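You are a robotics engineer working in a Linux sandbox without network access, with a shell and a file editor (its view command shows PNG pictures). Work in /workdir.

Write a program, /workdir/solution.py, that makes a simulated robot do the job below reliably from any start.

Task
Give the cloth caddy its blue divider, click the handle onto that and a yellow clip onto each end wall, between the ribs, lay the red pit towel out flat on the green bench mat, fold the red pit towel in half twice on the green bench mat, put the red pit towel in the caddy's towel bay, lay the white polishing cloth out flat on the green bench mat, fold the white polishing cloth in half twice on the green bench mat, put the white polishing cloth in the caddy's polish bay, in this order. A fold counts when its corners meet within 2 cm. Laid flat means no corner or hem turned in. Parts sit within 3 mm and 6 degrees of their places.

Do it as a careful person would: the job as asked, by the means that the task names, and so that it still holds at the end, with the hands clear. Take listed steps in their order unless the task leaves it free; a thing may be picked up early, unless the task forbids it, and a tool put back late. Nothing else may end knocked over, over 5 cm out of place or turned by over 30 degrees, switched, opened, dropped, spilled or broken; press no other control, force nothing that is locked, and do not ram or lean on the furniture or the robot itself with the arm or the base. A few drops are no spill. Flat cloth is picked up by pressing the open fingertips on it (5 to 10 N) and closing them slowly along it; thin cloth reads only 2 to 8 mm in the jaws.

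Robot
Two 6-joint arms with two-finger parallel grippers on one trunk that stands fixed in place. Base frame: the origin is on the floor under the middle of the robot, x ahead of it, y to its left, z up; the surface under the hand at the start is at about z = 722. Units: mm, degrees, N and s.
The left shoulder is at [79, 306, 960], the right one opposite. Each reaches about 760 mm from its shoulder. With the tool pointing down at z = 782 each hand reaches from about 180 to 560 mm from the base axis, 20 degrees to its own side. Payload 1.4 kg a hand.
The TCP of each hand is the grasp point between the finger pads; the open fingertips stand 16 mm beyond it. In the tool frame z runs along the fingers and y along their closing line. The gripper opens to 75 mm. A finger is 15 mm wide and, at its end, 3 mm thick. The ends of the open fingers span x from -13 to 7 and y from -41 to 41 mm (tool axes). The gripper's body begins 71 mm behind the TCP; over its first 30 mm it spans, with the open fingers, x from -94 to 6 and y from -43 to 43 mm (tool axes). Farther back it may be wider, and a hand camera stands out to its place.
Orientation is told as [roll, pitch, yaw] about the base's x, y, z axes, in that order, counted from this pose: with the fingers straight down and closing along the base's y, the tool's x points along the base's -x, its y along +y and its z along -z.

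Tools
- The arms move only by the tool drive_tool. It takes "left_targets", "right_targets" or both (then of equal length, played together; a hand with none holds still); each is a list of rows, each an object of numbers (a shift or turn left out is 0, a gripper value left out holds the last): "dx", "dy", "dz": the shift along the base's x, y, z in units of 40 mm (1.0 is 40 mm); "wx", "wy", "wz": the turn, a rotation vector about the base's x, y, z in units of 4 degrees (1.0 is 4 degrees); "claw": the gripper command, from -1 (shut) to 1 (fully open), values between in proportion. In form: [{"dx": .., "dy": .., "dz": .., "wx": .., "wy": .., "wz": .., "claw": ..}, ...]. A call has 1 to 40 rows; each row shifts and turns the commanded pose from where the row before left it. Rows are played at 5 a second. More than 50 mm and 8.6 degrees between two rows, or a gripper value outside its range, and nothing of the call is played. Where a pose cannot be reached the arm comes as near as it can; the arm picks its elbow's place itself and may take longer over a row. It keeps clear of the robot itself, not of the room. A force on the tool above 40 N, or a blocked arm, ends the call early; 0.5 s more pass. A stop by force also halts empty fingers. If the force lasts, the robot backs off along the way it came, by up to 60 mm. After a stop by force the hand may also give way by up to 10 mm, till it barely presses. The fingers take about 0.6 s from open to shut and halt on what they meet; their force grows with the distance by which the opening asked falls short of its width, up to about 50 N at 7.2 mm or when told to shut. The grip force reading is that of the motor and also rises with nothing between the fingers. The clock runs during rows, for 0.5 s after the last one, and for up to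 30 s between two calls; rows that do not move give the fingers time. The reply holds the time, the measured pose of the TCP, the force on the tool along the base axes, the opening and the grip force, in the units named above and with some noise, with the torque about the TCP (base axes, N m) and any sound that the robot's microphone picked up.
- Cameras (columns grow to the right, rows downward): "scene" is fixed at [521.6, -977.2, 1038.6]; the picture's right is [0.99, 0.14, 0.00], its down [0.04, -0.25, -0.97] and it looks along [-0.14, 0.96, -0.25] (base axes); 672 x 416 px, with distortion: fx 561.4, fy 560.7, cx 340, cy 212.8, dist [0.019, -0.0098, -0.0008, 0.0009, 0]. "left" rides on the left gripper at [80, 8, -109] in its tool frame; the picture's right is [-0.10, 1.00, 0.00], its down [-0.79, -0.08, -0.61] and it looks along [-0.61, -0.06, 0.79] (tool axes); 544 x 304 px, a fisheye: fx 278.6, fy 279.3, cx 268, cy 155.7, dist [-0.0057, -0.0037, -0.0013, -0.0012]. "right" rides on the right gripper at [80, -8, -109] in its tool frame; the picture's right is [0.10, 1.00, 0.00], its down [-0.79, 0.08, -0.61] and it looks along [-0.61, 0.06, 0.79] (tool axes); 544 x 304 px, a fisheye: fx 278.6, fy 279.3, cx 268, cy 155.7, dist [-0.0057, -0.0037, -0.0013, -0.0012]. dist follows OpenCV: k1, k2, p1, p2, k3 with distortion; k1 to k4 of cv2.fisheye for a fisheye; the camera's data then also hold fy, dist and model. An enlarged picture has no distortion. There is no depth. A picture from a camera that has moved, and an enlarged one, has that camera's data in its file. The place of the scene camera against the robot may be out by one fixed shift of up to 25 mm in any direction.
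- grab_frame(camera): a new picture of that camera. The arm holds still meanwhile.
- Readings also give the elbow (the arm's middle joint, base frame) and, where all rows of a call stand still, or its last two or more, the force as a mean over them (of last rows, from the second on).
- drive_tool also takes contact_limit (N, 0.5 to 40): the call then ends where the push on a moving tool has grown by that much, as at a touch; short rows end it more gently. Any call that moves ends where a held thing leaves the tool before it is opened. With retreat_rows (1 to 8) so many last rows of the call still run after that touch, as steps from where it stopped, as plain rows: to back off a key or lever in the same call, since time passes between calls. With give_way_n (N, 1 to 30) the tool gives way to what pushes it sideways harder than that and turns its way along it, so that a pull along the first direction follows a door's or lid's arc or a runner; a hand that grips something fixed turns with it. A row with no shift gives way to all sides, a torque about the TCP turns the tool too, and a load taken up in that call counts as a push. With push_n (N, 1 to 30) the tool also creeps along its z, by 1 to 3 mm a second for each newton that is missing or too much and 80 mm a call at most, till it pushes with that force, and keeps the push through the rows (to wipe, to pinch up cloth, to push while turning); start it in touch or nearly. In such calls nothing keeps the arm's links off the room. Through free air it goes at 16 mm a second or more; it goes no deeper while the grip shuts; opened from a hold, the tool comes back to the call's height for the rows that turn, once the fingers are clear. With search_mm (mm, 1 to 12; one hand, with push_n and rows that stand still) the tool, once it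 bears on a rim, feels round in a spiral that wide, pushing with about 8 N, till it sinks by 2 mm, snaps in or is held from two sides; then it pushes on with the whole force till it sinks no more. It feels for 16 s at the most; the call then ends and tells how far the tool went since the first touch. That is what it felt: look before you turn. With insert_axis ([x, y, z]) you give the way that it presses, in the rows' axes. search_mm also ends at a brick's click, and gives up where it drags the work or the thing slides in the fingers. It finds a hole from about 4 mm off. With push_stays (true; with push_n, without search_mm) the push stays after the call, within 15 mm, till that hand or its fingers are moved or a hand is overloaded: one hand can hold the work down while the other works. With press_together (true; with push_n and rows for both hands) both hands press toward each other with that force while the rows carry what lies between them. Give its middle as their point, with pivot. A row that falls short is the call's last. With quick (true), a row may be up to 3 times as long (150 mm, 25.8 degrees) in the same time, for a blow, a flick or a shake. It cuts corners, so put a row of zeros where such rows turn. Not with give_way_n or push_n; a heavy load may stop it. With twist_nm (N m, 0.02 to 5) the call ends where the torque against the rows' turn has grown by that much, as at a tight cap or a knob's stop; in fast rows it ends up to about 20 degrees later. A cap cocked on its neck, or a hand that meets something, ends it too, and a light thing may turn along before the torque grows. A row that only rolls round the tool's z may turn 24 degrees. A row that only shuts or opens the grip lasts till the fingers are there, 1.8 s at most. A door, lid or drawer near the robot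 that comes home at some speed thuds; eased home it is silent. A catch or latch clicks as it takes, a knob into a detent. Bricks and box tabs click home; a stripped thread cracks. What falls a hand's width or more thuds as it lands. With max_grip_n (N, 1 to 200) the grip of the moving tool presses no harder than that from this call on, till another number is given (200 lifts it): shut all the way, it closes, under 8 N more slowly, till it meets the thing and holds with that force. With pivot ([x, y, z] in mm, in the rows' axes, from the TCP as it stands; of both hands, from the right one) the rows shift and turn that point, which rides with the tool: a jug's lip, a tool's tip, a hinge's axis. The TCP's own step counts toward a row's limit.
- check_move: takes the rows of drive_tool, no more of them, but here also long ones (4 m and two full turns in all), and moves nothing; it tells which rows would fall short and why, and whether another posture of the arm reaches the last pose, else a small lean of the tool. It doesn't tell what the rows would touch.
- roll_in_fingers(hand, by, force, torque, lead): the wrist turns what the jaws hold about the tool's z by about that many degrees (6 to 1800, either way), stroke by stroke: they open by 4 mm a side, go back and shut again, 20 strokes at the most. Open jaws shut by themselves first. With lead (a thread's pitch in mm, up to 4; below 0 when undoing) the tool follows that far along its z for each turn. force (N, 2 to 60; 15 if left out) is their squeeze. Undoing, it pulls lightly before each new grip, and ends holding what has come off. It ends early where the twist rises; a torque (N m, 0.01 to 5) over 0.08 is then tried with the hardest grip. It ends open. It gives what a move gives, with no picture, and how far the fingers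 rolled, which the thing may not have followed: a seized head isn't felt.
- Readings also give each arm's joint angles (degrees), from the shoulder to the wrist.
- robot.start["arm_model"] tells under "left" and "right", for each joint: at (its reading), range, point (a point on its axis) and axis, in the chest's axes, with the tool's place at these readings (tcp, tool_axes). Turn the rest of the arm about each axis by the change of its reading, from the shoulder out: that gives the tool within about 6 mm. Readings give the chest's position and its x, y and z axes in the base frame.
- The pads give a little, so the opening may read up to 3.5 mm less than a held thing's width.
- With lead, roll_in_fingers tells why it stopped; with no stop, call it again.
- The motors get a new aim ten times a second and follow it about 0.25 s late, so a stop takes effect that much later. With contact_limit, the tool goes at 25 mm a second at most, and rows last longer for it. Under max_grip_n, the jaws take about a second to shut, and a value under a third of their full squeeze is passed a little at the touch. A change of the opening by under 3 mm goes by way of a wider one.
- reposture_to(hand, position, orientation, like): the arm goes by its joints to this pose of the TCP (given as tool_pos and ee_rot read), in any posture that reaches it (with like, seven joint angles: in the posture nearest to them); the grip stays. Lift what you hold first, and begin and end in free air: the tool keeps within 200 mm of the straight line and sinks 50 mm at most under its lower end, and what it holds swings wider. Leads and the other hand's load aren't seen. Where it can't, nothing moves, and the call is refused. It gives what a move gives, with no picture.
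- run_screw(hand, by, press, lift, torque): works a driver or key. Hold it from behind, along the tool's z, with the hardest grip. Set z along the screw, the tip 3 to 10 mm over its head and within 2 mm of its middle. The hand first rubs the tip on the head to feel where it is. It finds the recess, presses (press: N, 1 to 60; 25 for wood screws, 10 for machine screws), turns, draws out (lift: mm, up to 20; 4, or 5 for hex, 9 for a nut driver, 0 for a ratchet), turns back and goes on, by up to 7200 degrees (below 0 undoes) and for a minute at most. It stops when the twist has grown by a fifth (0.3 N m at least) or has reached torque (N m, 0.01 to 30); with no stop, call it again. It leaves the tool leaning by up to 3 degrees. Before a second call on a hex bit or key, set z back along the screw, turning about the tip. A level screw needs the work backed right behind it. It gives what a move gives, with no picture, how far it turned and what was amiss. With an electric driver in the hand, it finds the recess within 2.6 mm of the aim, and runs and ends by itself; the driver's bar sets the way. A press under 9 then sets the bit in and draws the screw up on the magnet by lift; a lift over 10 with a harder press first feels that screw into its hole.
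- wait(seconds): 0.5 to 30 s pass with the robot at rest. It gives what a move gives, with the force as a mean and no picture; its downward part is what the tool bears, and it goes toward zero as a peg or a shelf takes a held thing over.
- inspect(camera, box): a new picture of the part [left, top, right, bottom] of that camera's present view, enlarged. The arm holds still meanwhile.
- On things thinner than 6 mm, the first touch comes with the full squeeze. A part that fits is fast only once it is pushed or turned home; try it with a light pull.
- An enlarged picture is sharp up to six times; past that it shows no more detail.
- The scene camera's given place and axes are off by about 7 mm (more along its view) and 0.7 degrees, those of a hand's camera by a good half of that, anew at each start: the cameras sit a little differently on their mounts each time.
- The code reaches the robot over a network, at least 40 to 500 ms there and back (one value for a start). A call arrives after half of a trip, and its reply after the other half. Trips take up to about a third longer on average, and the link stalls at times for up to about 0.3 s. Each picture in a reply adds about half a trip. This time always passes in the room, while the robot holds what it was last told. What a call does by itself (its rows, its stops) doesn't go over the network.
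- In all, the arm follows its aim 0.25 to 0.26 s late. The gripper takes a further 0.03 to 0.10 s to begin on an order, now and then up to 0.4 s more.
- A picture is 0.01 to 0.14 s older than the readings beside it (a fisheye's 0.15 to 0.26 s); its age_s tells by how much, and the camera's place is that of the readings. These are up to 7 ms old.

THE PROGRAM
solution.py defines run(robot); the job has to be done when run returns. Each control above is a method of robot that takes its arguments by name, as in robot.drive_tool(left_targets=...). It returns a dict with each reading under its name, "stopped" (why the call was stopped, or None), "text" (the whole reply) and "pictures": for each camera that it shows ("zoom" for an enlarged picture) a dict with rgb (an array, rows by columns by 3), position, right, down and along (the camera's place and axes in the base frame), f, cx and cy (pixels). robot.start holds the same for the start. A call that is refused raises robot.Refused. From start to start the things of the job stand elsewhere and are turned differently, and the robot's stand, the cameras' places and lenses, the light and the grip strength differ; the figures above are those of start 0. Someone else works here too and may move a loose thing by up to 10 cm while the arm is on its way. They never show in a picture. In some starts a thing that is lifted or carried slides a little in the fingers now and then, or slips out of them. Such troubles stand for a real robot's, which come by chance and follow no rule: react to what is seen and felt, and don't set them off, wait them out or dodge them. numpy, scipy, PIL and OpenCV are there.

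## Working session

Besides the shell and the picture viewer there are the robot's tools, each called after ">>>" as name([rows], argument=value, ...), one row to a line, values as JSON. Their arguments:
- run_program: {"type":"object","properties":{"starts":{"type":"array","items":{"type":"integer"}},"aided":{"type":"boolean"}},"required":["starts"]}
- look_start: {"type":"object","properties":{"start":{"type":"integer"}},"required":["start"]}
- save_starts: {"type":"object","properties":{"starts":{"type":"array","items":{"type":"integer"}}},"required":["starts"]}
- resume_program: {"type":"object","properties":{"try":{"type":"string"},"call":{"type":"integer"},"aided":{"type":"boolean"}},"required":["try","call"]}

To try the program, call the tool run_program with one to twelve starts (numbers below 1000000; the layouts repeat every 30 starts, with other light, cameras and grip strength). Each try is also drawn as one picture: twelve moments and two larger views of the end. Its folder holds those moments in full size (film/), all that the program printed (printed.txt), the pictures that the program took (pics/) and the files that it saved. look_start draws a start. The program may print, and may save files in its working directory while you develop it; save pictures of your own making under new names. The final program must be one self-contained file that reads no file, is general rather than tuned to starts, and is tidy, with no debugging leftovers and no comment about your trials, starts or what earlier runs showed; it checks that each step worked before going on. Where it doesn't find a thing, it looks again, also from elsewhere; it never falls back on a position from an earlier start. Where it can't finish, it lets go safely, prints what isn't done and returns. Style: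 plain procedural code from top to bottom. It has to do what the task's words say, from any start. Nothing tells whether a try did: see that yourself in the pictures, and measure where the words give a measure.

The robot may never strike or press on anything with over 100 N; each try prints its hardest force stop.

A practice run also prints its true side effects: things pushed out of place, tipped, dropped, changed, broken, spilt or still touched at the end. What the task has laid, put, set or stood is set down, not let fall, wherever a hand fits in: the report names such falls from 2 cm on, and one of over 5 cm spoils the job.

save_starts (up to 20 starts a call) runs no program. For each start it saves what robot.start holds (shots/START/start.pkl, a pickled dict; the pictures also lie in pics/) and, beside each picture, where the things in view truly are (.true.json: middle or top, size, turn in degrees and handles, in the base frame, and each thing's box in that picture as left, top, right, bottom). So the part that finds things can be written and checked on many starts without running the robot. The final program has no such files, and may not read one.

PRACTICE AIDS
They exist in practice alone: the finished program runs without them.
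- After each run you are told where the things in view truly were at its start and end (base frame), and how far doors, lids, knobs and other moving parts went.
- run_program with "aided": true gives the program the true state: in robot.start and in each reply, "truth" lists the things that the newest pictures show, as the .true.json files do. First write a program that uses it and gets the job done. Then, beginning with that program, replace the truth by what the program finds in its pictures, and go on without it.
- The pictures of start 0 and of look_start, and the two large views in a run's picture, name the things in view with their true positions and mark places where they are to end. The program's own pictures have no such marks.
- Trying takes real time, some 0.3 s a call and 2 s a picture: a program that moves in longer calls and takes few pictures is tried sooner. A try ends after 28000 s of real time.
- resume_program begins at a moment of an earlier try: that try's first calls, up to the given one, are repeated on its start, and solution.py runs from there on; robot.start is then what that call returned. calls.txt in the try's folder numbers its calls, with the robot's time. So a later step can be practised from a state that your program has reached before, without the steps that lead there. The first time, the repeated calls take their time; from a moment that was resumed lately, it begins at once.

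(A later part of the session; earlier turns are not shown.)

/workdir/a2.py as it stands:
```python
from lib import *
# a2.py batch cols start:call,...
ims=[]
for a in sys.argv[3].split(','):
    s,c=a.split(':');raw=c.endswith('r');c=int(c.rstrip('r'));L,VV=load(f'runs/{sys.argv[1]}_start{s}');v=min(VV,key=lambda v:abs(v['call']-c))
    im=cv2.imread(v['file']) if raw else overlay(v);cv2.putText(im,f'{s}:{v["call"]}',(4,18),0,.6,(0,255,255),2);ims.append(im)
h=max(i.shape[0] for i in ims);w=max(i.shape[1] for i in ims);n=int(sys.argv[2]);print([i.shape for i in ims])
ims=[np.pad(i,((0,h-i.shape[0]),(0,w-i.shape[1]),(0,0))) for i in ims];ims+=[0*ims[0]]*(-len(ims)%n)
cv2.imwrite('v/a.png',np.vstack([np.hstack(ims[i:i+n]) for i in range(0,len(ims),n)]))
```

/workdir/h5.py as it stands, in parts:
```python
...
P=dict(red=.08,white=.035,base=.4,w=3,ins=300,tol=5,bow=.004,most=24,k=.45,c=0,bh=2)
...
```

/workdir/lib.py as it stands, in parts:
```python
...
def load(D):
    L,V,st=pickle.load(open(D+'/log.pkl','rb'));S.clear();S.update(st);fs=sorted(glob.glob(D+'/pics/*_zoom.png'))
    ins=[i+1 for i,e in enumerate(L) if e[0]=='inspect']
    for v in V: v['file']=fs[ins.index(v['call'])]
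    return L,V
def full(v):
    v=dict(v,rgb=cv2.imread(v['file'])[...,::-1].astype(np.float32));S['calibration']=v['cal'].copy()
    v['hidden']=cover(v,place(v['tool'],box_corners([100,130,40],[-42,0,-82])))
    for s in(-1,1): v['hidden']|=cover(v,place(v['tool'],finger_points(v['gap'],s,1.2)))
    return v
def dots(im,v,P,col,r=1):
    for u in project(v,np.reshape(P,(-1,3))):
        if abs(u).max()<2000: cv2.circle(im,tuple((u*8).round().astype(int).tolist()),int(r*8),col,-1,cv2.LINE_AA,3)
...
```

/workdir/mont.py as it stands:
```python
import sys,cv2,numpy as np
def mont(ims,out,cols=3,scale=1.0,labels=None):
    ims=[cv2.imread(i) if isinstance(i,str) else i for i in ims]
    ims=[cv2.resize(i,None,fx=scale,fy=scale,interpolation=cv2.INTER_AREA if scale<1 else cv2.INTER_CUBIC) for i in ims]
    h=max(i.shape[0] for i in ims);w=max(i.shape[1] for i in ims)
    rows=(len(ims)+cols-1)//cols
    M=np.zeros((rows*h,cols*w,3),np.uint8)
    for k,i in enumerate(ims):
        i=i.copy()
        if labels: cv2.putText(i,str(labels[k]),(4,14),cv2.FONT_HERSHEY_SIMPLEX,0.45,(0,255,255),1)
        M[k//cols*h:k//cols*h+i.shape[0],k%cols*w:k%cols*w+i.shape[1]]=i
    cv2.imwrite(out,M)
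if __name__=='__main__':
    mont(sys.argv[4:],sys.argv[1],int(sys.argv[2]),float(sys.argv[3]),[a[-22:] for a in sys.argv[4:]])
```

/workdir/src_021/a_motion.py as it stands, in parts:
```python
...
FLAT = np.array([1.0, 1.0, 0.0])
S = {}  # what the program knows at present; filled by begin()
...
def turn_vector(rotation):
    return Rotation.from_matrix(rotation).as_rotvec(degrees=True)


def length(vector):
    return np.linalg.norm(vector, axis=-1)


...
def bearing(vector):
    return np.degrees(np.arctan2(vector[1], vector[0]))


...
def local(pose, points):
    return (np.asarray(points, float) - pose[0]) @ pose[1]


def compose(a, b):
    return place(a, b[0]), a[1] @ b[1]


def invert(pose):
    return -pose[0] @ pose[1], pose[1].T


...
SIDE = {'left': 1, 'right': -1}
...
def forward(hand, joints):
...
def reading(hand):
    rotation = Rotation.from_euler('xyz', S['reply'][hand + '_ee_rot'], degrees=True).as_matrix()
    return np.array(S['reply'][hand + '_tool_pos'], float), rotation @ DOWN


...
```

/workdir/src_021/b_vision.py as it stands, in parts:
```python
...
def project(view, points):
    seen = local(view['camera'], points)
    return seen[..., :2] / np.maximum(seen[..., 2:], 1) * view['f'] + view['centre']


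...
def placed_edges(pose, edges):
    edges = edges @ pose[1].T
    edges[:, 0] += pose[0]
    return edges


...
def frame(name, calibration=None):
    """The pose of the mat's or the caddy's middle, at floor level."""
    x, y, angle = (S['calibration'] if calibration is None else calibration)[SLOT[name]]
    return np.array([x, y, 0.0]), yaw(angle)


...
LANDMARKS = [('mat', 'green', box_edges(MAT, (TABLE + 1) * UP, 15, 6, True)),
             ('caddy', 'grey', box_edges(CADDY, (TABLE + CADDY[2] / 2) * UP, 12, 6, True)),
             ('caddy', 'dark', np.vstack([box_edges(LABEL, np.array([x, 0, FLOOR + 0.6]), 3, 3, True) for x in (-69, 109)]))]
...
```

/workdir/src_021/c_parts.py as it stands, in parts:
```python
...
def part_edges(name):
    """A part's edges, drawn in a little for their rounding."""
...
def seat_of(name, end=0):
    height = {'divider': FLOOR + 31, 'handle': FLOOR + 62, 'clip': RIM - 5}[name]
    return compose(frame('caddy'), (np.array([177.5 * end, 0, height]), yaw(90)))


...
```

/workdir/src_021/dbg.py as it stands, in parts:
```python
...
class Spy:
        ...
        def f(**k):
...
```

View /workdir/v/a.png

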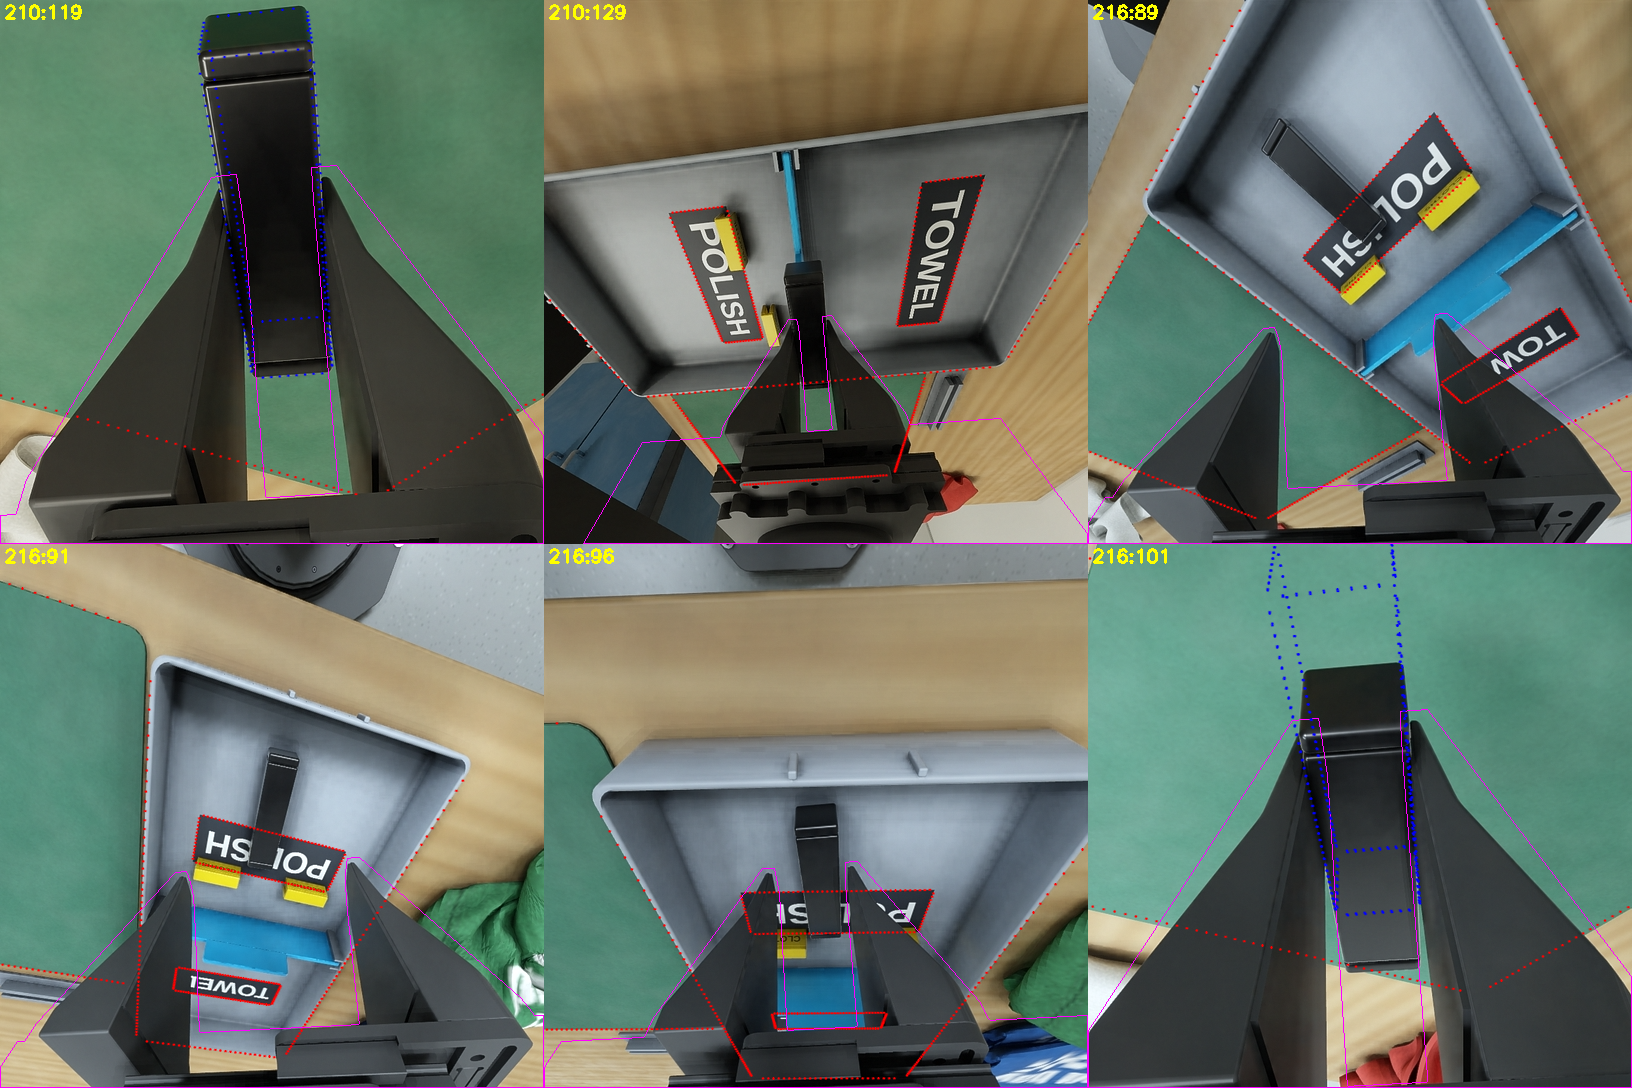

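```bash
cd /workdir; cat > a3.py <<'EOF'
from lib import *
import re
# a3.py batch name start:call : held part + divider overlay, zoomed
ims=[];name=sys.argv[2]
NAMES={'clip':'yellow label clip','handle':'carrying handle','divider':'blue divider'}
for a in sys.argv[3].split(','):
    s,c=a.split(':');c=int(c);L,VV=load(f'runs/{sys.argv[1]}_start{s}');v=full(max((v for v in VV if v['call']<=c),key=lambda v:v['call']))
    m=[w for w in VV if w['call']<=c and w.get('parts') and 'insert' in w['who']][-1];inhand=compose(invert(m['tool']),m['parts'][-1][1]);P=compose(v['tool'],inhand)
    P2=compose(v['camera'],compose(invert(m['camera']),m['parts'][-1][1]))
    T=L[v['call']-1][2]['truth'];cad=[t for t in T if t['name']=='cloth caddy'][0];t=min([t for t in T if t['name']==NAMES[name]],key=lambda t:length(t['centre']-P[0]))
    print(s,v['call'],m['call'],'seen',local(frame('caddy'),P[0]),'bycam',local(frame('caddy'),P2[0]),'true',np.array(t['centre'])-np.array(cad['centre'])*FLAT,t['centre'],cad['centre'],'cam',local(frame('caddy'),v['camera'][0]),'mount',v['cal'][6:12],m['cal'][6:12])
    im=cv2.imread(v['file']);k=4;u=project(v,P[0]).astype(int)-[68,90];u=np.clip(u,0,544-136);im=cv2.resize(im[u[1]:u[1]+136,u[0]:u[0]+136],None,fx=k,fy=k,interpolation=cv2.INTER_CUBIC)
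    z=dict(v,f=v['f']*k,centre=(v['centre']-u+.5)*k-.5)
    dots(im,z,placed_edges(P,part_edges(name))[:,0],(255,0,255),1);dots(im,z,placed_edges(seat_of('divider'),part_edges('divider'))[:,0],(0,255,255),1)
    for n,c,e in LANDMARKS: e=placed_edges(frame(n),e);dots(im,z,e[:,0],(0,0,255),1)
    ims.append(im)
mont(ims,'v/a.png',3)
EOF
python3 a3.py 022 handle 210:129,210:296,212:271,213:119,225:139,239:252
```

```text
210 129 119 seen [  3.6  -1.6 802.8] bycam [  3.6  -1.6 802.8] true [  4.0  -1.0 803.0] [464.0, 92.0, 803.0] [460.0, 93.0, 744.0] cam [  7.1  87.5 922.1] mount [ 5.3 -1.3 -2.9 -0.3 -0.3  0.3] [ 5.3 -1.2 -2.9 -0.3 -0.3  0.3]
210 295 278 seen [  5.2  -1.2 801.7] bycam [  5.2  -1.2 801.7] true [  6.0   0.0 802.0] [466.0, 93.0, 802.0] [460.0, 93.0, 744.0] cam [  9.2  89.1 921.3] mount [ 5.3 -1.3 -2.9 -0.3 -0.3  0.4] [ 5.3 -1.3 -2.9 -0.3 -0.3  0.3]
212 271 265 seen [ -1.1  -1.0 801.8] bycam [ -1.1  -1.0 801.8] true [ -1.0  -2.0 802.0] [460.0, 91.0, 802.0] [461.0, 93.0, 744.0] cam [  2.7  83.3 917.7] mount [-0.5 -4.3 -1.2  0.1 -0.3  0.2] [-0.4 -4.2 -1.2  0.1 -0.4  0.2]
213 118 101 seen [ -0.4   5.6 800.2] bycam [ -0.4   5.6 800.2] true [  0.0   2.0 801.0] [410.0, 45.0, 801.0] [410.0, 43.0, 744.0] cam [  7.8  83.1 911.8] mount [ 0.2 -1.6  8.8 -0.1  0.1  0.1] [ 0.1 -1.6  8.7 -0.1  0.1  0.1]
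225 139 130 seen [ -0.9   0.6 800.4] bycam [ -0.9   0.6 800.4] true [ -1.0   1.0 800.0] [409.0, 44.0, 800.0] [410.0, 43.0, 744.0] cam [  5.8  81.2 919.6] mount [ 0.6 -1.7 -1.8  0.4 -0.5  0.4] [ 0.6 -1.7 -1.8  0.4 -0.5  0.4]
239 251 231 seen [ -0.8  -0.9 800.3] bycam [ -0.8  -0.8 800.4] true [ -1.0  -1.0 799.0] [509.0, 42.0, 799.0] [510.0, 43.0, 744.0] cam [  4.9 103.7 885.7] mount [-7.6 -3.6  5.6  0.0 -0.4  0.4] [-7.6 -3.5  5.7  0.0 -0.5  0.4]
```

View /workdir/v/a.png

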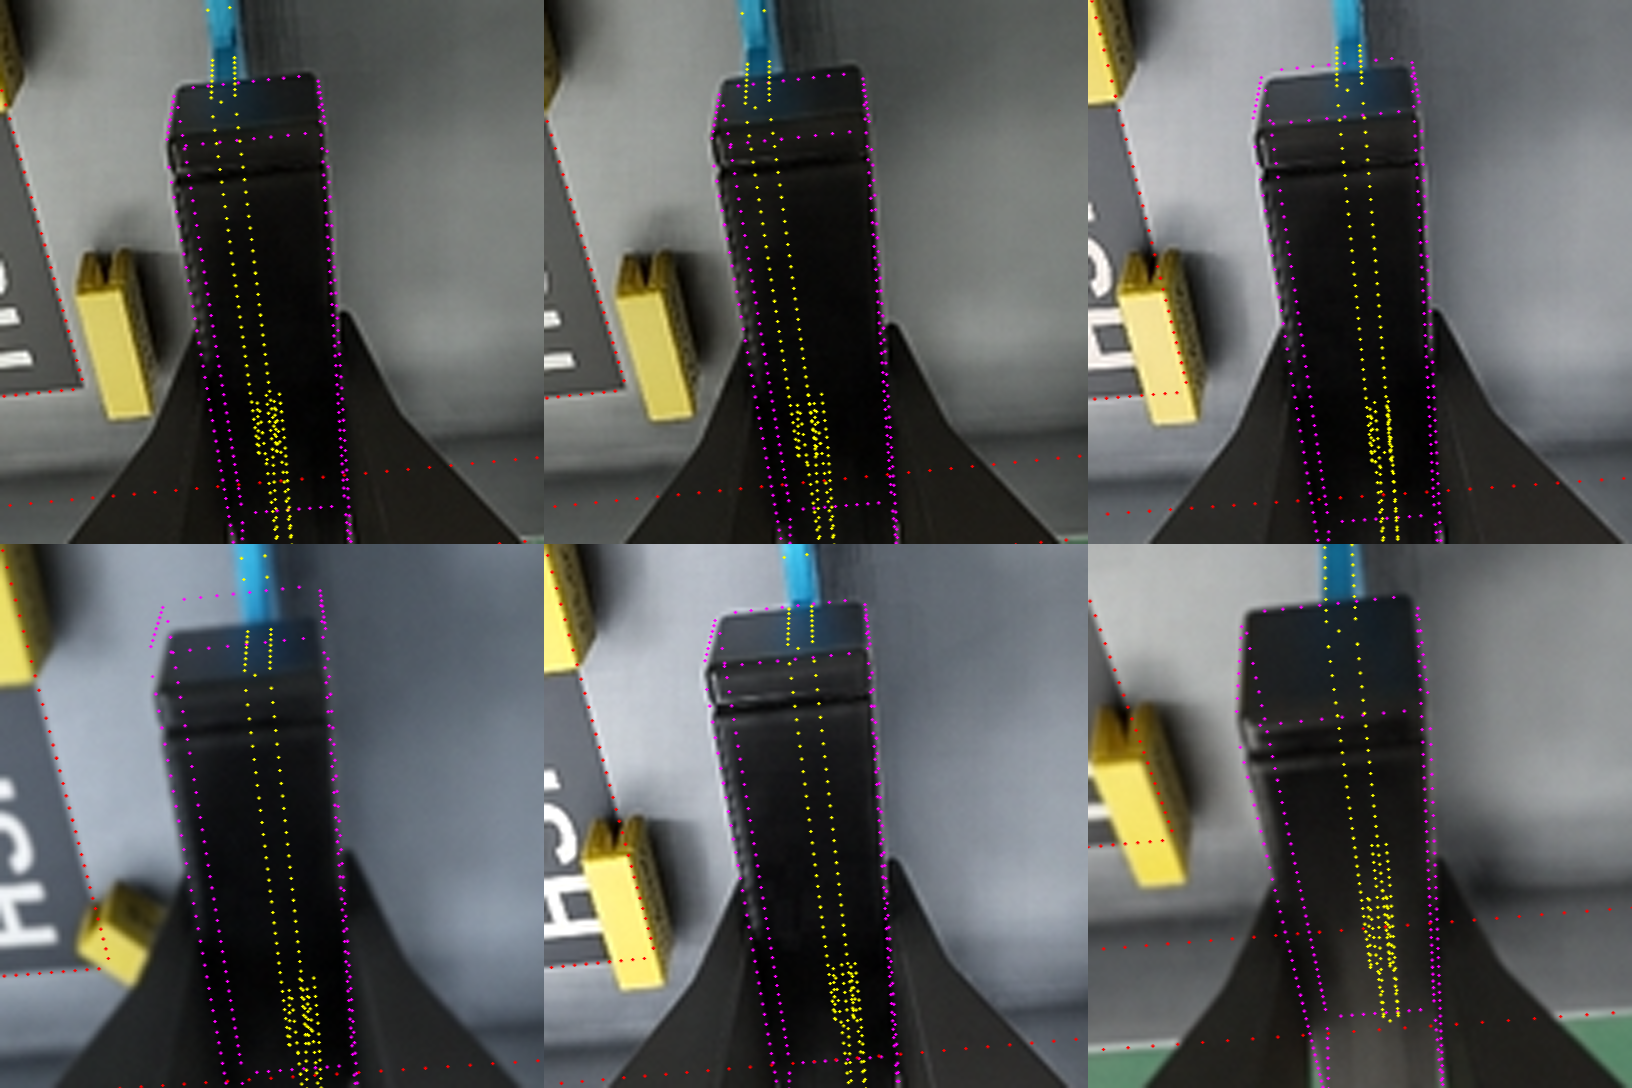

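```bash
cd /workdir; cat > a4.py <<'EOF'
from lib import *
for s in sys.argv[2].split(','):
    L,VV=load(f'runs/{sys.argv[1]}_start{s}');print(s)
    for h in SIDE:
        R=[]
        for v in VV:
            if v['hand']!=h: continue
            k=max(i for i in range(v['call']-1) if 'left_tool_pos' in L[i][2]);S['reply']=L[k][2];r=reading(h)
            R.append(np.r_[v['call'],v['read'][0]-r[0],local(r,v['read'][0]),turn_vector(r[1].T@v['read'][1]),bearing(r[1][:,0])])
        R=np.array(R);print(h);print(R[np.linspace(0,len(R)-1,7).astype(int)])
print(L[v['call']-1][2].keys())
EOF
python3 a4.py 022 210,212; cat runs/022_start210/pics/000_left.json 2>/dev/null | head -c 600; ls runs/022_start210/pics | head -5
```

```text
210
left
[[  2.0   0.3   0.5  -0.1  -0.0   0.6   0.1  -0.1   0.2  -0.1 157.1]
 [124.0   1.1  -1.1  -0.1  -1.2   1.0   0.1   0.1  -0.1  -0.0  94.8]
 [193.0   1.0  -0.4   0.1  -0.5   0.9  -0.1   0.1   0.0  -0.0  95.3]
 [265.0   0.5   0.5   0.2  -0.2   0.6  -0.2  -0.0   0.1  -0.1 151.2]
 [338.0   1.7  -0.3   0.6  -0.4   1.7  -0.6  -0.1   0.1  -0.1  94.0]
 [398.0   0.8  -0.0   0.3  -0.1   0.8  -0.3   0.1   0.2  -0.0  94.4]
 [475.0   0.5   0.1  -0.0  -0.4   0.3   0.1   0.0   0.1   0.0 157.6]]
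right
[[   3.0   -0.2   -0.2   -0.4    0.4   -0.1    0.3    0.1   -0.1   -0.1 -157.0]
 [   7.0   -0.4   -0.6   -0.1    0.6   -0.4    0.0   -0.0    0.1   -0.0 -161.2]
 [  13.0    0.0   -0.2   -0.6    0.4   -0.2    0.5    0.0   -0.0   -0.0 -161.9]
 [  40.0    0.7    0.1   -0.0   -0.6    0.1    0.4   -0.1   -0.3    0.1 -179.1]
 [  54.0   -0.4   -0.2   -0.5    0.6   -0.2    0.2   -0.0    0.0   -0.0 -179.6]
 [  65.0   -0.2    0.3   -0.1    0.2    0.3   -0.1   -0.0   -0.1    0.0  179.3]
 [  80.0    0.0   -0.0   -0.5    0.3    0.0    0.4    0.0    0.0    0.0 -179.8]]
212
left
[[   2.0   -1.1    0.2    0.4    1.0   -0.3   -0.6   -0.2    0.2   -0.2  157.0]
 [ 123.0   -0.5   -0.4    0.5    0.3   -0.5   -0.6    0.0   -0.0   -0.1  175.1]
 [ 232.0   -0.2   -0.3    0.5    0.0   -0.3   -0.4    0.0    0.0   -0.1  175.4]
 [ 271.0   -2.3    0.4   -0.2    0.5   -2.3   -0.0   -0.0    0.2   -0.0   91.5]
 [ 304.0   -1.7    0.2   -0.3    0.2   -1.7    0.2   -0.1    0.0    0.0   90.7]
 [ 335.0    0.8    0.2    0.6   -0.8   -0.3   -0.5    0.0   -0.1   -0.0 -151.4]
 [ 382.0   -2.1    0.0   -0.0    1.9   -0.9   -0.4    0.0    0.3   -0.0  154.5]]
right
[[   3.0   -0.5   -0.3    0.1    0.6   -0.1   -0.3    0.1    0.2   -0.1 -157.0]
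 [  34.0   -0.4   -0.1    0.1    0.3    0.1   -0.3    0.0   -0.1   -0.1 -163.8]
 [  68.0   -0.7   -0.2   -0.2    0.7   -0.3   -0.3   -0.0   -0.1   -0.0  175.2]
 [ 109.0   -0.8   -0.2    0.0    0.7   -0.2   -0.5    0.1    0.0    0.0  175.4]
 [ 172.0    0.4    0.5    0.5   -0.5    0.5   -0.2   -0.0   -0.2    0.2  176.2]
 [ 187.0   -1.1    0.4    0.1    0.8    0.3   -0.7   -0.1    0.2    0.0  175.4]
 [ 214.0    0.0    0.0    0.7   -0.4    0.1   -0.5   -0.1   -0.1    0.2  174.8]]
dict_keys(['stopped', 'text', '1.09 times; it has an f, cx and cy of its own', 'truth'])
{"position": [310.8, 427.7, 1045.0], "right": [0.0868, 0.9962, 0.0064], "down": [0.7953, -0.0732, 0.6018], "along": [0.6001, -0.0471, -0.7986], "f": 278.6, "cx": 268.0, "cy": 155.7, "fy": 279.3, "dist": [-0.0057, -0.0037, -0.0013, -0.0012], "model": "fisheye", "age_s": 0.182}000_left.json
000_left.png
000_right.json
000_right.png
000_scene.json
```

```bash
cd /workdir; cat > a4.py <<'EOF'
from lib import *
np.set_printoptions(precision=2)
for s in sys.argv[2].split(','):
    L,VV=load(f'runs/{sys.argv[1]}_start{s}')
    for h in ['left']:
        A=[];b=[];A2=[];b2=[];N=[]
        for v in VV:
            if v['hand']!=h: continue
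            k=max(i for i in range(v['call']-1) if 'left_tool_pos' in L[i][2]);S['reply']=L[k][2];r=reading(h)
            A.append(np.c_[np.eye(3),r[1]]);b.append(v['read'][0]-r[0]);N.append((v['call'],v['who'][-30:]))
        A=np.array(A);b=np.array(b);x=np.linalg.lstsq(A.reshape(-1,6),b.ravel(),rcond=None)[0];res=b-A@x
        print(s,h,len(b),'raw',b.std(0),'fit',x,'rest',res.std(0),np.median(np.abs(res),0))
        if s=='210':
            for n,r in list(zip(N,res))[20:36]: print('  ',n,r)
        # idle hand readings
        P=np.array([e[2]['right_tool_pos'] for e in L[130:250] if 'left_tool_pos' in e[2]]);print('  idle',P.std(0))
        D=[]
        for e in L:
            if 'left_tool_pos' in e[2]:
                S['reply']=e[2];j=np.array(e[2]['left_joint angles'])[[0,1,3,4,5,6]];f=forward('left',j);D.append(np.r_[reading('left')[0]-f[0],turn_vector(reading('left')[1]@f[1].T)])
        D=np.array(D);print('  read-joints',D.mean(0),D.std(0))
EOF
python3 a4.py 022 210,212,217,239
```

```text
210 left 124 raw [0.77 0.46 0.27] fit [ 0.64 -1.09 -0.35  0.41  0.92 -0.42] rest [0.48 0.43 0.26] [0.27 0.27 0.14]
   (124, 'mount>insert>line_up_over') [-0.41 -0.50 -0.11]
   (126, 'mount>insert>line_up_over') [-0.24 -0.14 -0.70]
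   (129, 'mount>insert>line_up_over') [-0.15  0.20  0.41]
   (134, 'mount>insert>line_up_over') [-0.45 -0.04 -0.15]
   (136, 'mount>insert>line_up_over') [0.36 0.05 0.04]
   (139, 'mount>insert>line_up_over') [ 0.02 -0.07  0.22]
   (144, 'mount>insert>line_up_over') [-0.14 -0.15 -0.14]
   (148, 'mount>insert>line_up_over') [0.69 0.04 0.17]
   (150, 'mount>insert>line_up_over') [-0.04  0.09  0.23]
   (155, 'mount>insert>line_up_over') [-0.48 -0.52  0.02]
   (158, 'mount>insert>line_up_over') [ 0.09 -0.25  0.14]
   (163, 'mount>insert') [ 0.40 -0.54 -0.15]
   (165, 'mount>insert>line_up_over') [ 0.19 -0.03 -0.24]
   (168, 'mount>insert>line_up_over') [-0.34 -0.73 -0.27]
   (170, 'mount>insert>line_up_over') [ 0.07  0.04 -0.44]
   (172, 'mount>insert>line_up_over') [0.28 0.52 0.17]
  idle [0.06 0.31 0.06]
  read-joints [   0.04 -342.67   -0.04   -1.50    0.00 -106.03] [  0.25 184.38   0.25   5.15   0.07  88.97]
212 left 63 raw [1.08 0.58 0.49] fit [-0.73  1.17 -0.15 -0.63 -1.60 -0.20] rest [0.41 0.38 0.31] [0.22 0.20 0.18]
  idle [103.45 257.52  71.89]
  read-joints [   0.07 -206.77   -0.06    2.19    0.00  -23.75] [  0.23 266.04   0.23   9.11   0.06  81.76]
217 left 130 raw [1.02 0.64 0.24] fit [ 0.77 -1.67 -0.64  0.79  1.71 -0.54] rest [0.37 0.40 0.23] [0.21 0.26 0.13]
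  idle [0.18 0.44 0.06]
  read-joints [   0.01 -382.41   -0.08    1.17    0.00  119.19] [  0.24 162.08   0.22   3.41   0.07  90.38]
239 left 93 raw [1.07 0.50 0.39] fit [-1.17  1.13 -0.04 -1.29 -1.02 -0.28] rest [0.45 0.33 0.25] [0.20 0.23 0.14]
  idle [129.56 219.09  73.94]
  read-joints [   0.04 -343.87   -0.01   -3.92    0.00  -61.56] [  0.24 307.16   0.25   5.89   0.07  93.41]
```

```bash
cd /workdir; sed -n '/released divider/,+32p' runs/022_start211/log.txt | grep -v " line " | head -30 | cut -c1-170; echo; tail -22 runs/022_start227/log.txt | head -16| cut -c1-170; echo; sed -n '/surveyed/,$p' runs/022_start232/log.txt | head -12 | cut -c1-170;  python3 a2.py 022 3 211:62,211:64,227:24,227:28,232:28,232:30
```

```text
62 released divider felt 0 true [ 0.5 -0.1  0.0] 0.0 0
65 locate {'caddy': 0.93, 'mat': 0.96} [ 0.1  0.1 -0.0 -0.1  1.1 -0.0]
67 locate {'caddy': 0.93, 'mat': 1.0} [ 0.1 -0.0 -0.0  0.9 -0.1 -0.1]
67 fit divider 0.71 err [-0.4  1.1  4.4] 0.4 tilt 0 1.56
67 fit divider 0.72 err [-0.4  1.1  4.5] 0.36 tilt 0 1.58
69 press [ 0.5  0.7 -1.9] [1.1, -1.0, 11.0]
70 pressed divider felt 0 true [0.0 0.0 0.0] 0.0 0
73 locate {'caddy': 0.94, 'mat': 0.95} [-0.0 -0.0 -0.0 -0.4  0.5  0.0]
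75 locate {'caddy': 0.93, 'mat': 1.0} [ 0.1 -0.0 -0.0  0.8 -0.4 -0.1]
75 fit divider 0.72 err [-0.3  0.8  4.0] 0.04 tilt 0 1.34
75 fit divider 0.72 err [-0.4  0.8  4.2] 0.01 tilt 0 1.32
77 press [-1.0  0.5 -2.4] [-1.5, 1.2, 18.4]
78 pressed divider felt 0 true [0.0 0.0 0.0] 0.0 0
81 locate {'caddy': 0.92, 'mat': 0.95} [ 0.0 -0.0 -0.0 -0.6  0.4  0.1]
83 locate {'caddy': 0.93, 'mat': 0.98} [ 0.1 -0.0 -0.0  0.7 -0.5 -0.1]
83 fit divider 0.74 err [-0.1  0.6  3.5] 0.01 tilt 0 1.52
83 fit divider 0.74 err [-0.2  0.6  3.7] -0.03 tilt 0 1.54
88 press [-1.9  0.8 -2.7] [-2.7, 1.5, 24.6]
89 pressed divider felt 0 true [0.0 0.0 0.0] 0.0 0
92 locate {'caddy': 0.94, 'mat': 0.95} [ 0.0 -0.0 -0.0 -0.5  0.5  0.1]
94 locate {'caddy': 0.93, 'mat': 0.98} [ 0.1 -0.0 -0.0  0.9 -0.6 -0.1]
94 fit divider 0.72 err [-0.3  0.6  3.9] -0.14 tilt 0 1.82
94 fit divider 0.73 err [-0.4  0.7  4.2] -0.15 tilt 0 1.78
97 locate {'caddy': 1.0, 'mat': 1.0} [ 0.0 -0.0 -0.0 -0.0  0.1 -0.0]
97 spot divider 0.23
99 locate {'caddy': 1.0, 'mat': 1.0} [ 0.0 -0.0  0.0  0.1 -0.0  0.0]
99 spot divider 0.18
125 released divider felt 0 true [-0.1 -0.2  0.0] 0.0 0
128 locate {'caddy': 0.94, 'mat': 0.96} [ 0.0  0.0 -0.0 -0.2  0.8  0.1]
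130 locate {'caddy': 0.93, 'mat': 0.98} [ 0.0  0.0 -0.0  0.7  0.1 -0.1]

7 locate {'mat': 0.98} [-5.8 -9.2 -2.1  0.0  0.0  0.0]
9 locate {'mat': 0.99} [-0.9  0.8  0.3  0.0  0.0  0.0]
11 locate {'mat': 0.99} [-0.2 -1.4 -0.3  0.0  0.0  0.0]
13 locate {'mat': 0.99} [-0.2  0.6 -0.8  0.0  0.0  0.0]
16 fingertips [ -4.1   8.7 -10.0  10.4] 1.22
18 locate {'mat': 1.0} [ 1.2 -3.7 -0.4  0.0  0.0  0.0]
30 locate {'caddy': 0.26} [ 0.1 -0.2 -0.0 -2.1  2.6  0.4]
30 EXC Traceback (most recent call last):
  File "solution.py", line 2413, in run
    try: main(Spy(robot))
         ~~~~^^^^^^^^^^^^
  File "solution.py", line 2481, in main
    begin(robot);survey();log('===== surveyed',S['reply']['time_s'])
                 ~~~~~~^^
  File "solution.py", line 879, in survey
    calibrate_on('left', 'caddy', [(340, 0, 0), (340, -70, 0), (340, 70, 0), (190, 20, 40)], True)

26 ===== surveyed 45.7
29 locate {'caddy': 0.92, 'mat': 0.95} [-0.2  0.2 -0.1 -0.2 -0.1 -0.0]
31 locate {'caddy': 0.92, 'mat': 0.97} [ 0.0  0.0  0.0  0.1 -0.0  0.0]
31 spot clip 0.82
31 fit clip 0.99 err [-0.2 -0.3  0.1] 0.21 tilt 0 0.0
31 spot clip 0.7
31 fit clip 0.94 err [-0.8  0.2  0.2] 0.86 tilt 0 0.0
31 spot handle 0.46
31 fit handle 0.4 err [ 5.3  1.8 -0.3] -0.38 tilt 0 0.0
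33 locate {'caddy': 0.89, 'mat': 0.98} [ 0.1 -0.1 -0.1  0.0  0.3 -0.1]
35 locate {'caddy': 0.93, 'mat': 0.85} [-0.1  0.0 -0.0 -0.1 -0.2  0.1]
35 spot clip 0.76
[(544, 544, 3), (544, 544, 3), (544, 544, 3), (544, 544, 3), (544, 544, 3), (544, 544, 3)]
```

View /workdir/v/a.png

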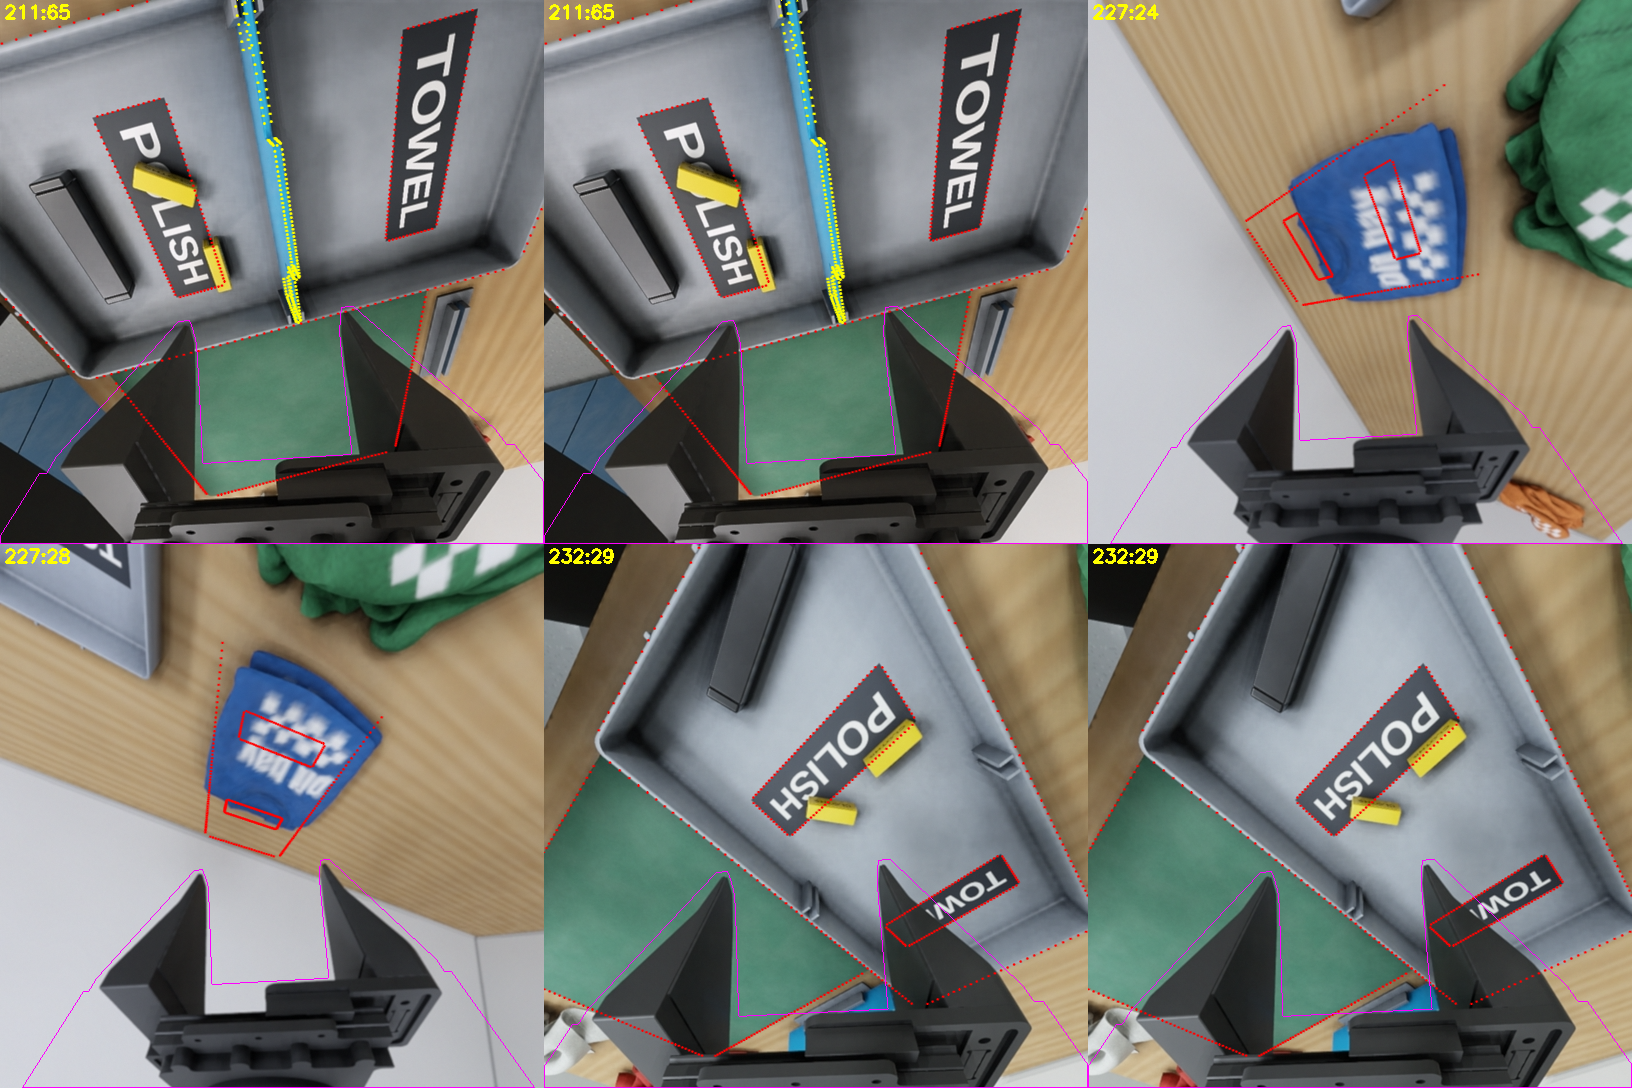

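```bash
cd /workdir; F='line|locate|spot'; sed -n '/===== clip 1/,$p' runs/022_start213/log.txt | grep -vE " ($F) " | head -48 | cut -c1-150; echo; sed -n '/===== clip -1/,$p' runs/022_start225/log.txt | grep -vE " ($F) " | head -34 | cut -c1-150; echo;  sed -n '/===== clip 1/,$p' runs/022_start234/log.txt | grep -vE " (locate|spot) " | sed -n '12,50p' | cut -c1-170
```

```text
280 ===== clip 1 321.4
285 fit clip 0.92 err [ 0.9 -0.5 -0.1] -1.19 tilt 0 0.0
285 carry right clip cost 3.94 w 11.0 tilt -16.0 [ 3.9  0.0 -2.9] [ 293.6 -106.0  733.0]
285 carry left clip cost 5.95 w 36.0 tilt 32.0 [0.0 1.9 3.1] [587.3  41.2 761.0]
288 fit clip 0.81 err [-0.1  0.0 -0.1] 1.45 tilt 0 0.01
290 fit clip 0.91 err [-0.7 -0.2 -0.1] 0.78 tilt 0 0.0
290 before grip clip felt [ 4.5  4.5 21.3] true [0.7 0.2 0.1] 41.0 0
293 at grip [ 4.0  2.6 16.5] [-3.9, -2.4, 12.2]
293 closed 25.7
299 fit clip 0.92 err [ 0.6 -0.4 -0.1] -1.13 tilt 0 0.0
299 carry right clip cost 5.51 w 11.0 tilt -16.0 [ 3.9  0.0 -2.9] [ 292.7 -106.2  733.0]
299 carry left clip cost 5.95 w 36.0 tilt 32.0 [0.0 1.9 3.1] [586.6  40.4 761.0]
302 fit clip 0.88 err [-0.2  0.1 -0.1] 1.01 tilt 0 0.01
305 fit clip 0.95 err [-1.2 -0.1 -0.1] 0.49 tilt 0 0.01
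311 fit clip 0.17 err [ 3.7 -0.1 -2.1] -0.48 tilt 25 0.0
311 before grip clip felt [ 1.8  2.8 18.5] true [-3.7  0.1  2.1] 40.0 25
312 at grip [-3.5 -0.4  1.6] [-1.2, -1.1, 4.3]
313 closed 17.4
319 fit clip 0.36 err [4.1 2.4 3.9] -0.49 tilt 90 0.0
319 fit clip 0.36 err [4.1 2.4 3.9] -0.49 tilt 90 0.0
323 fit clip 0.59 err [3.0 1.8 4.0] -1.06 tilt 90 0.0
323 carry right clip cost 4.4 w 11.0 tilt -16.0 [ 3.9  0.0 -2.9] [ 292.7 -106.3  733.0]
323 carry left clip cost 5.95 w 36.0 tilt 32.0 [0.0 1.9 3.1] [586.1  40.8 761.0]
326 fit clip 0.63 err [4.6 2.0 4.0] 0.49 tilt 90 0.0
329 fit clip 0.73 err [3.9 2.0 4.0] 0.73 tilt 90 0.0
331 fit clip 0.77 err [3.8 2.0 4.0] 0.58 tilt 90 0.0
334 fit clip 0.62 err [4.2 1.8 4.0] 0.69 tilt 90 0.0
334 before grip clip felt [ 3.6  2.6 20.6] true [-4.2 -1.8 -4.0] 42.0 90
337 at grip [-5.7 -6.9  1.4] [-4.1, -1.5, 9.4]
338 closed 10.4
341 fit clip 0.71 err [-0.7 -2.5  2.6] -0.71 tilt 178 2.0
346 fit clip 0.94 err [0.6 0.5 0.2] 0.41 tilt 180 0.0
351 fit clip 0.5 err [ 1.4 -1.1  0.2] 0.56 tilt 180 0.0
351 before grip clip felt [ 2.0 -2.8 16.1] true [-1.4  1.1 -0.2] 89.0 180
352 at grip [ 1.6  2.2 -1.7] [-2.1, 4.4, 1.2]
353 closed 35.1
356 fit clip 0.51 err [ 1.4  0.5 -1.3] -0.27 tilt 179 0.81
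364 above clip felt [ 2.2 -1.5 22.6] true [ 3.0 -2.2 24.0] -1.0 179
365 dipped clip felt [-1.5  0.6 13.7] true [ 0.0 -0.2 15.0] 0.0 179
366 lower 0.0 [-1.1  1.7 12.5] [5.1, -3.4, 3.6]
369 fit clip 0.49 err [-1.9  0.1 -1.3] 0.07 tilt 179 0.51
378 above clip felt [ 0.2  0.6 12.9] true [ 2.0 -0.2 14.0] 1.0 179
379 dipped clip felt [ 1.1 -1.1 13.5] true [ 2.0 -2.2 15.0] 0.0 179
380 lower 0.0 [ 2.4 -1.3 12.1] [-3.3, 2.2, 3.9]
383 fit clip 0.49 err [-0.9  0.5 -1.4] 0.25 tilt 180 0.83
390 above clip felt [-2.2 -1.0 13.8] true [ 0.0 -2.2 15.0] 0.0 179
391 dipped clip felt [-2.8 -2.6 12.9] true [ 0.0 -4.2 15.0] 0.0 178
392 lower 0.0 [-0.7 -1.4 11.0] [-5.2, 4.0, 3.2]

142 ===== clip -1 199.5
147 fit clip 0.98 err [-0.7 -0.2  0.3] -0.1 tilt 0 0.0
147 fit clip 0.99 err [-0.9 -0.1  0.4] 0.92 tilt 0 0.0
147 carry left clip cost 2.09 w 11.0 tilt -0.0 [-7.5  0.0 -4.0] [ 292.1 -104.1  733.0]
147 carry left clip cost 2.75 w 36.0 tilt -0.0 [-0.0 -1.5  3.0] [231.7  45.2 761.0]
150 fit clip 0.98 err [-0.0  0.1  0.3] 0.07 tilt 0 0.01
152 fit clip 0.96 err [-0.0  0.2  0.3] -0.11 tilt 0 0.0
154 fit clip 0.96 err [-0.1  0.3  0.3] 0.15 tilt 0 0.0
156 fit clip 0.85 err [0.2 0.3 0.3] -0.61 tilt 0 0.01
156 before grip clip felt [ 3.0 -4.7 21.0] true [-0.2 -0.3 -0.3] 0.0 0
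157 at grip [-1.7 -0.4 -0.7] [0.5, 0.1, 1.8]
158 closed 10.3
161 fit clip 0.3 err [ 1.5  3.0 -0.2] 0.28 tilt 1 0.25
161 fit clip 0.35 err [0.5 0.4 1.8] 0.3 tilt 1 1.17
166 fit clip 0.0 err [10.7  4.9  0.0] 0.3 tilt 0 0.0
171 fit clip 1.0 err [-0.8 -0.2  0.3] 1.02 tilt 0 0.0
171 carry left clip cost 2.46 w 11.0 tilt -0.0 [-3.0  0.0 -4.0] [ 292.5 -104.3  733.0]
171 carry left clip cost 2.75 w 36.0 tilt -0.0 [-0.0 -1.5  3.0] [231.9  45.6 761.0]
174 fit clip 0.83 err [-0.5 -0.5  0.4] -1.19 tilt 0 0.0
177 fit clip 0.9 err [-0.3  0.1  0.3] 0.15 tilt 0 0.0
179 fit clip 0.94 err [-0.3  0.2  0.3] -0.01 tilt 0 0.0
181 fit clip 0.88 err [-0.0  0.5  0.3] -0.35 tilt 0 0.0
181 before grip clip felt [ 1.2 -2.2 19.3] true [ 0.0 -0.5 -0.3] 0.0 0
182 at grip [-2.7  1.5 -0.3] [-0.4, 1.0, 2.2]
183 closed 10.2
186 fit clip 0.45 err [ 0.1  1.7 -0.2] 0.48 tilt 1 0.5
191 fit clip 0.5 err [13.3  3.2  0.1] 0.26 tilt 0 0.0
200 fit clip 0.5 err [13.8  4.1  0.1] 0.65 tilt 0 0.0
202 fit clip 0.5 err [13.9  3.3  0.1] 0.47 tilt 0 0.0
202 before grip clip felt [ 1.5 -3.8 17.6] true [-13.9  -3.3  -0.1] -10.0 0
204 at grip [-4.2 15.9 -5.8] [-0.7, 1.5, 0.7]
205 closed 0.0
217 fit clip 0.58 err [ 0.7 -5.0  0.0] -6.22 tilt 0 0.0
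217 carry left clip cost 2.8 w 36.0 tilt -0.0 [-0.0 -1.5  3.0] [231.2  44.0 761.0]

215 fit clip 0.4 err [-1.9  0.4  0.1] 0.07 tilt 1 0.35
215 fit clip 0.65 err [-1.5 -2.6  2.3] -0.33 tilt 1 5.28
220 fit clip 0.29 err [-1.0 -1.0  0.0] -0.23 tilt 0 0.0
231 fit clip 0.58 err [ 0.7 -1.0  0.0] -5.62 tilt 0 0.0
231 carry left clip cost 12.76 w 36.0 tilt 52.0 [ 0.0 11.7 -2.0] [685.8  95.6 761.0]
234 fit clip 0.29 err [-0.3 -0.5  0.0] -5.96 tilt 0 0.0
245 fit clip 0.52 err [-1.0 -1.2  0.0] 1.2 tilt 0 0.0
245 carry left clip cost 12.75 w 36.0 tilt 52.0 [ 0.0 11.7 -2.0] [685.8  95.6 761.0]
248 fit clip 0.31 err [-1.7 -1.2  0.1] 1.13 tilt 0 0.0
259 fit clip 0.58 err [ 0.9 -1.1 -0.0] -5.7 tilt 0 0.0
259 carry left clip cost 12.72 w 36.0 tilt 52.0 [ 0.0 11.7 -2.0] [685.6  95.7 761.0]
262 fit clip 0.33 err [ 0.1 -1.2  0.1] -6.3 tilt 0 0.0
273 fit clip 0.56 err [ 0.9 -1.1 -0.0] -5.88 tilt 0 0.0
273 carry left clip cost 12.71 w 36.0 tilt 52.0 [ 0.0 11.7 -2.0] [685.5  95.7 761.0]
276 fit clip 0.29 err [ 0.0 -0.4  0.1] -6.75 tilt 0 0.0
280 FINAL divider felt 0 true [ 0.0 -1.0  0.0] 0.0 0
280 FINAL handle felt 0 true [ 0.0 -1.0  0.0] 0.0 0
280 FINAL clip felt 0 true [0.5 0.0 0.0] 0.0 0
280 FINAL clip felt 0 true [-291.5 -148.0  -28.0] 10.0 0
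280 EXC Traceback (most recent call last):
  File "solution.py", line 2413, in run
    try: main(Spy(robot))
         ~~~~^^^^^^^^^^^^
  File "solution.py", line 2485, in main
    log('=====',n,e,S['reply']['time_s']);mount(h,n,e)
                                          ~~~~~^^^^^^^
  File "solution.py", line 1343, in mount
    raise RuntimeError(f'the {name} could not be picked up and fitted')
RuntimeError: the clip could not be picked up and fitted

280 END sim 413.3 real 583.72 cpu 36.41
```

```bash
cd /workdir; python3 a2.py 022 3 225:166r,225:191r,234:220r,234:234r,211:67,213:305; sed -n '/^302 fit clip/,/^312/p' runs/022_start213/log.txt | cut -c1-120
```

```text
[(544, 544, 3), (544, 544, 3), (544, 544, 3), (544, 544, 3), (544, 544, 3), (544, 544, 3)]
302 fit clip 0.88 err [-0.2  0.1 -0.1] 1.01 tilt 0 0.01
303 line [-2.3 -1.6]
304 line [-0.4 -0.7]
305 locate {'caddy': 0.98, 'mat': 1.0} [ 0.1 -0.0  0.0 -0.1 -0.0  0.0]
305 fit clip 0.95 err [-1.2 -0.1 -0.1] 0.49 tilt 0 0.01
305 line [ 4.5 -2.8]
306 line [ 0.9 -2.0]
307 line [-1.9 -0.3]
308 line [-1.9 -0.3]
309 line [-1.7 -0.3]
310 line [-1.0  0.0]
311 locate {'caddy': 0.97, 'mat': 1.0} [0.1 0.0 0.0 0.1 0.0 0.0]
311 fit clip 0.17 err [ 3.7 -0.1 -2.1] -0.48 tilt 25 0.0
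311 before grip clip felt [ 1.8  2.8 18.5] true [-3.7  0.1  2.1] 40.0 25
312 at grip [-3.5 -0.4  1.6] [-1.2, -1.1, 4.3]
```

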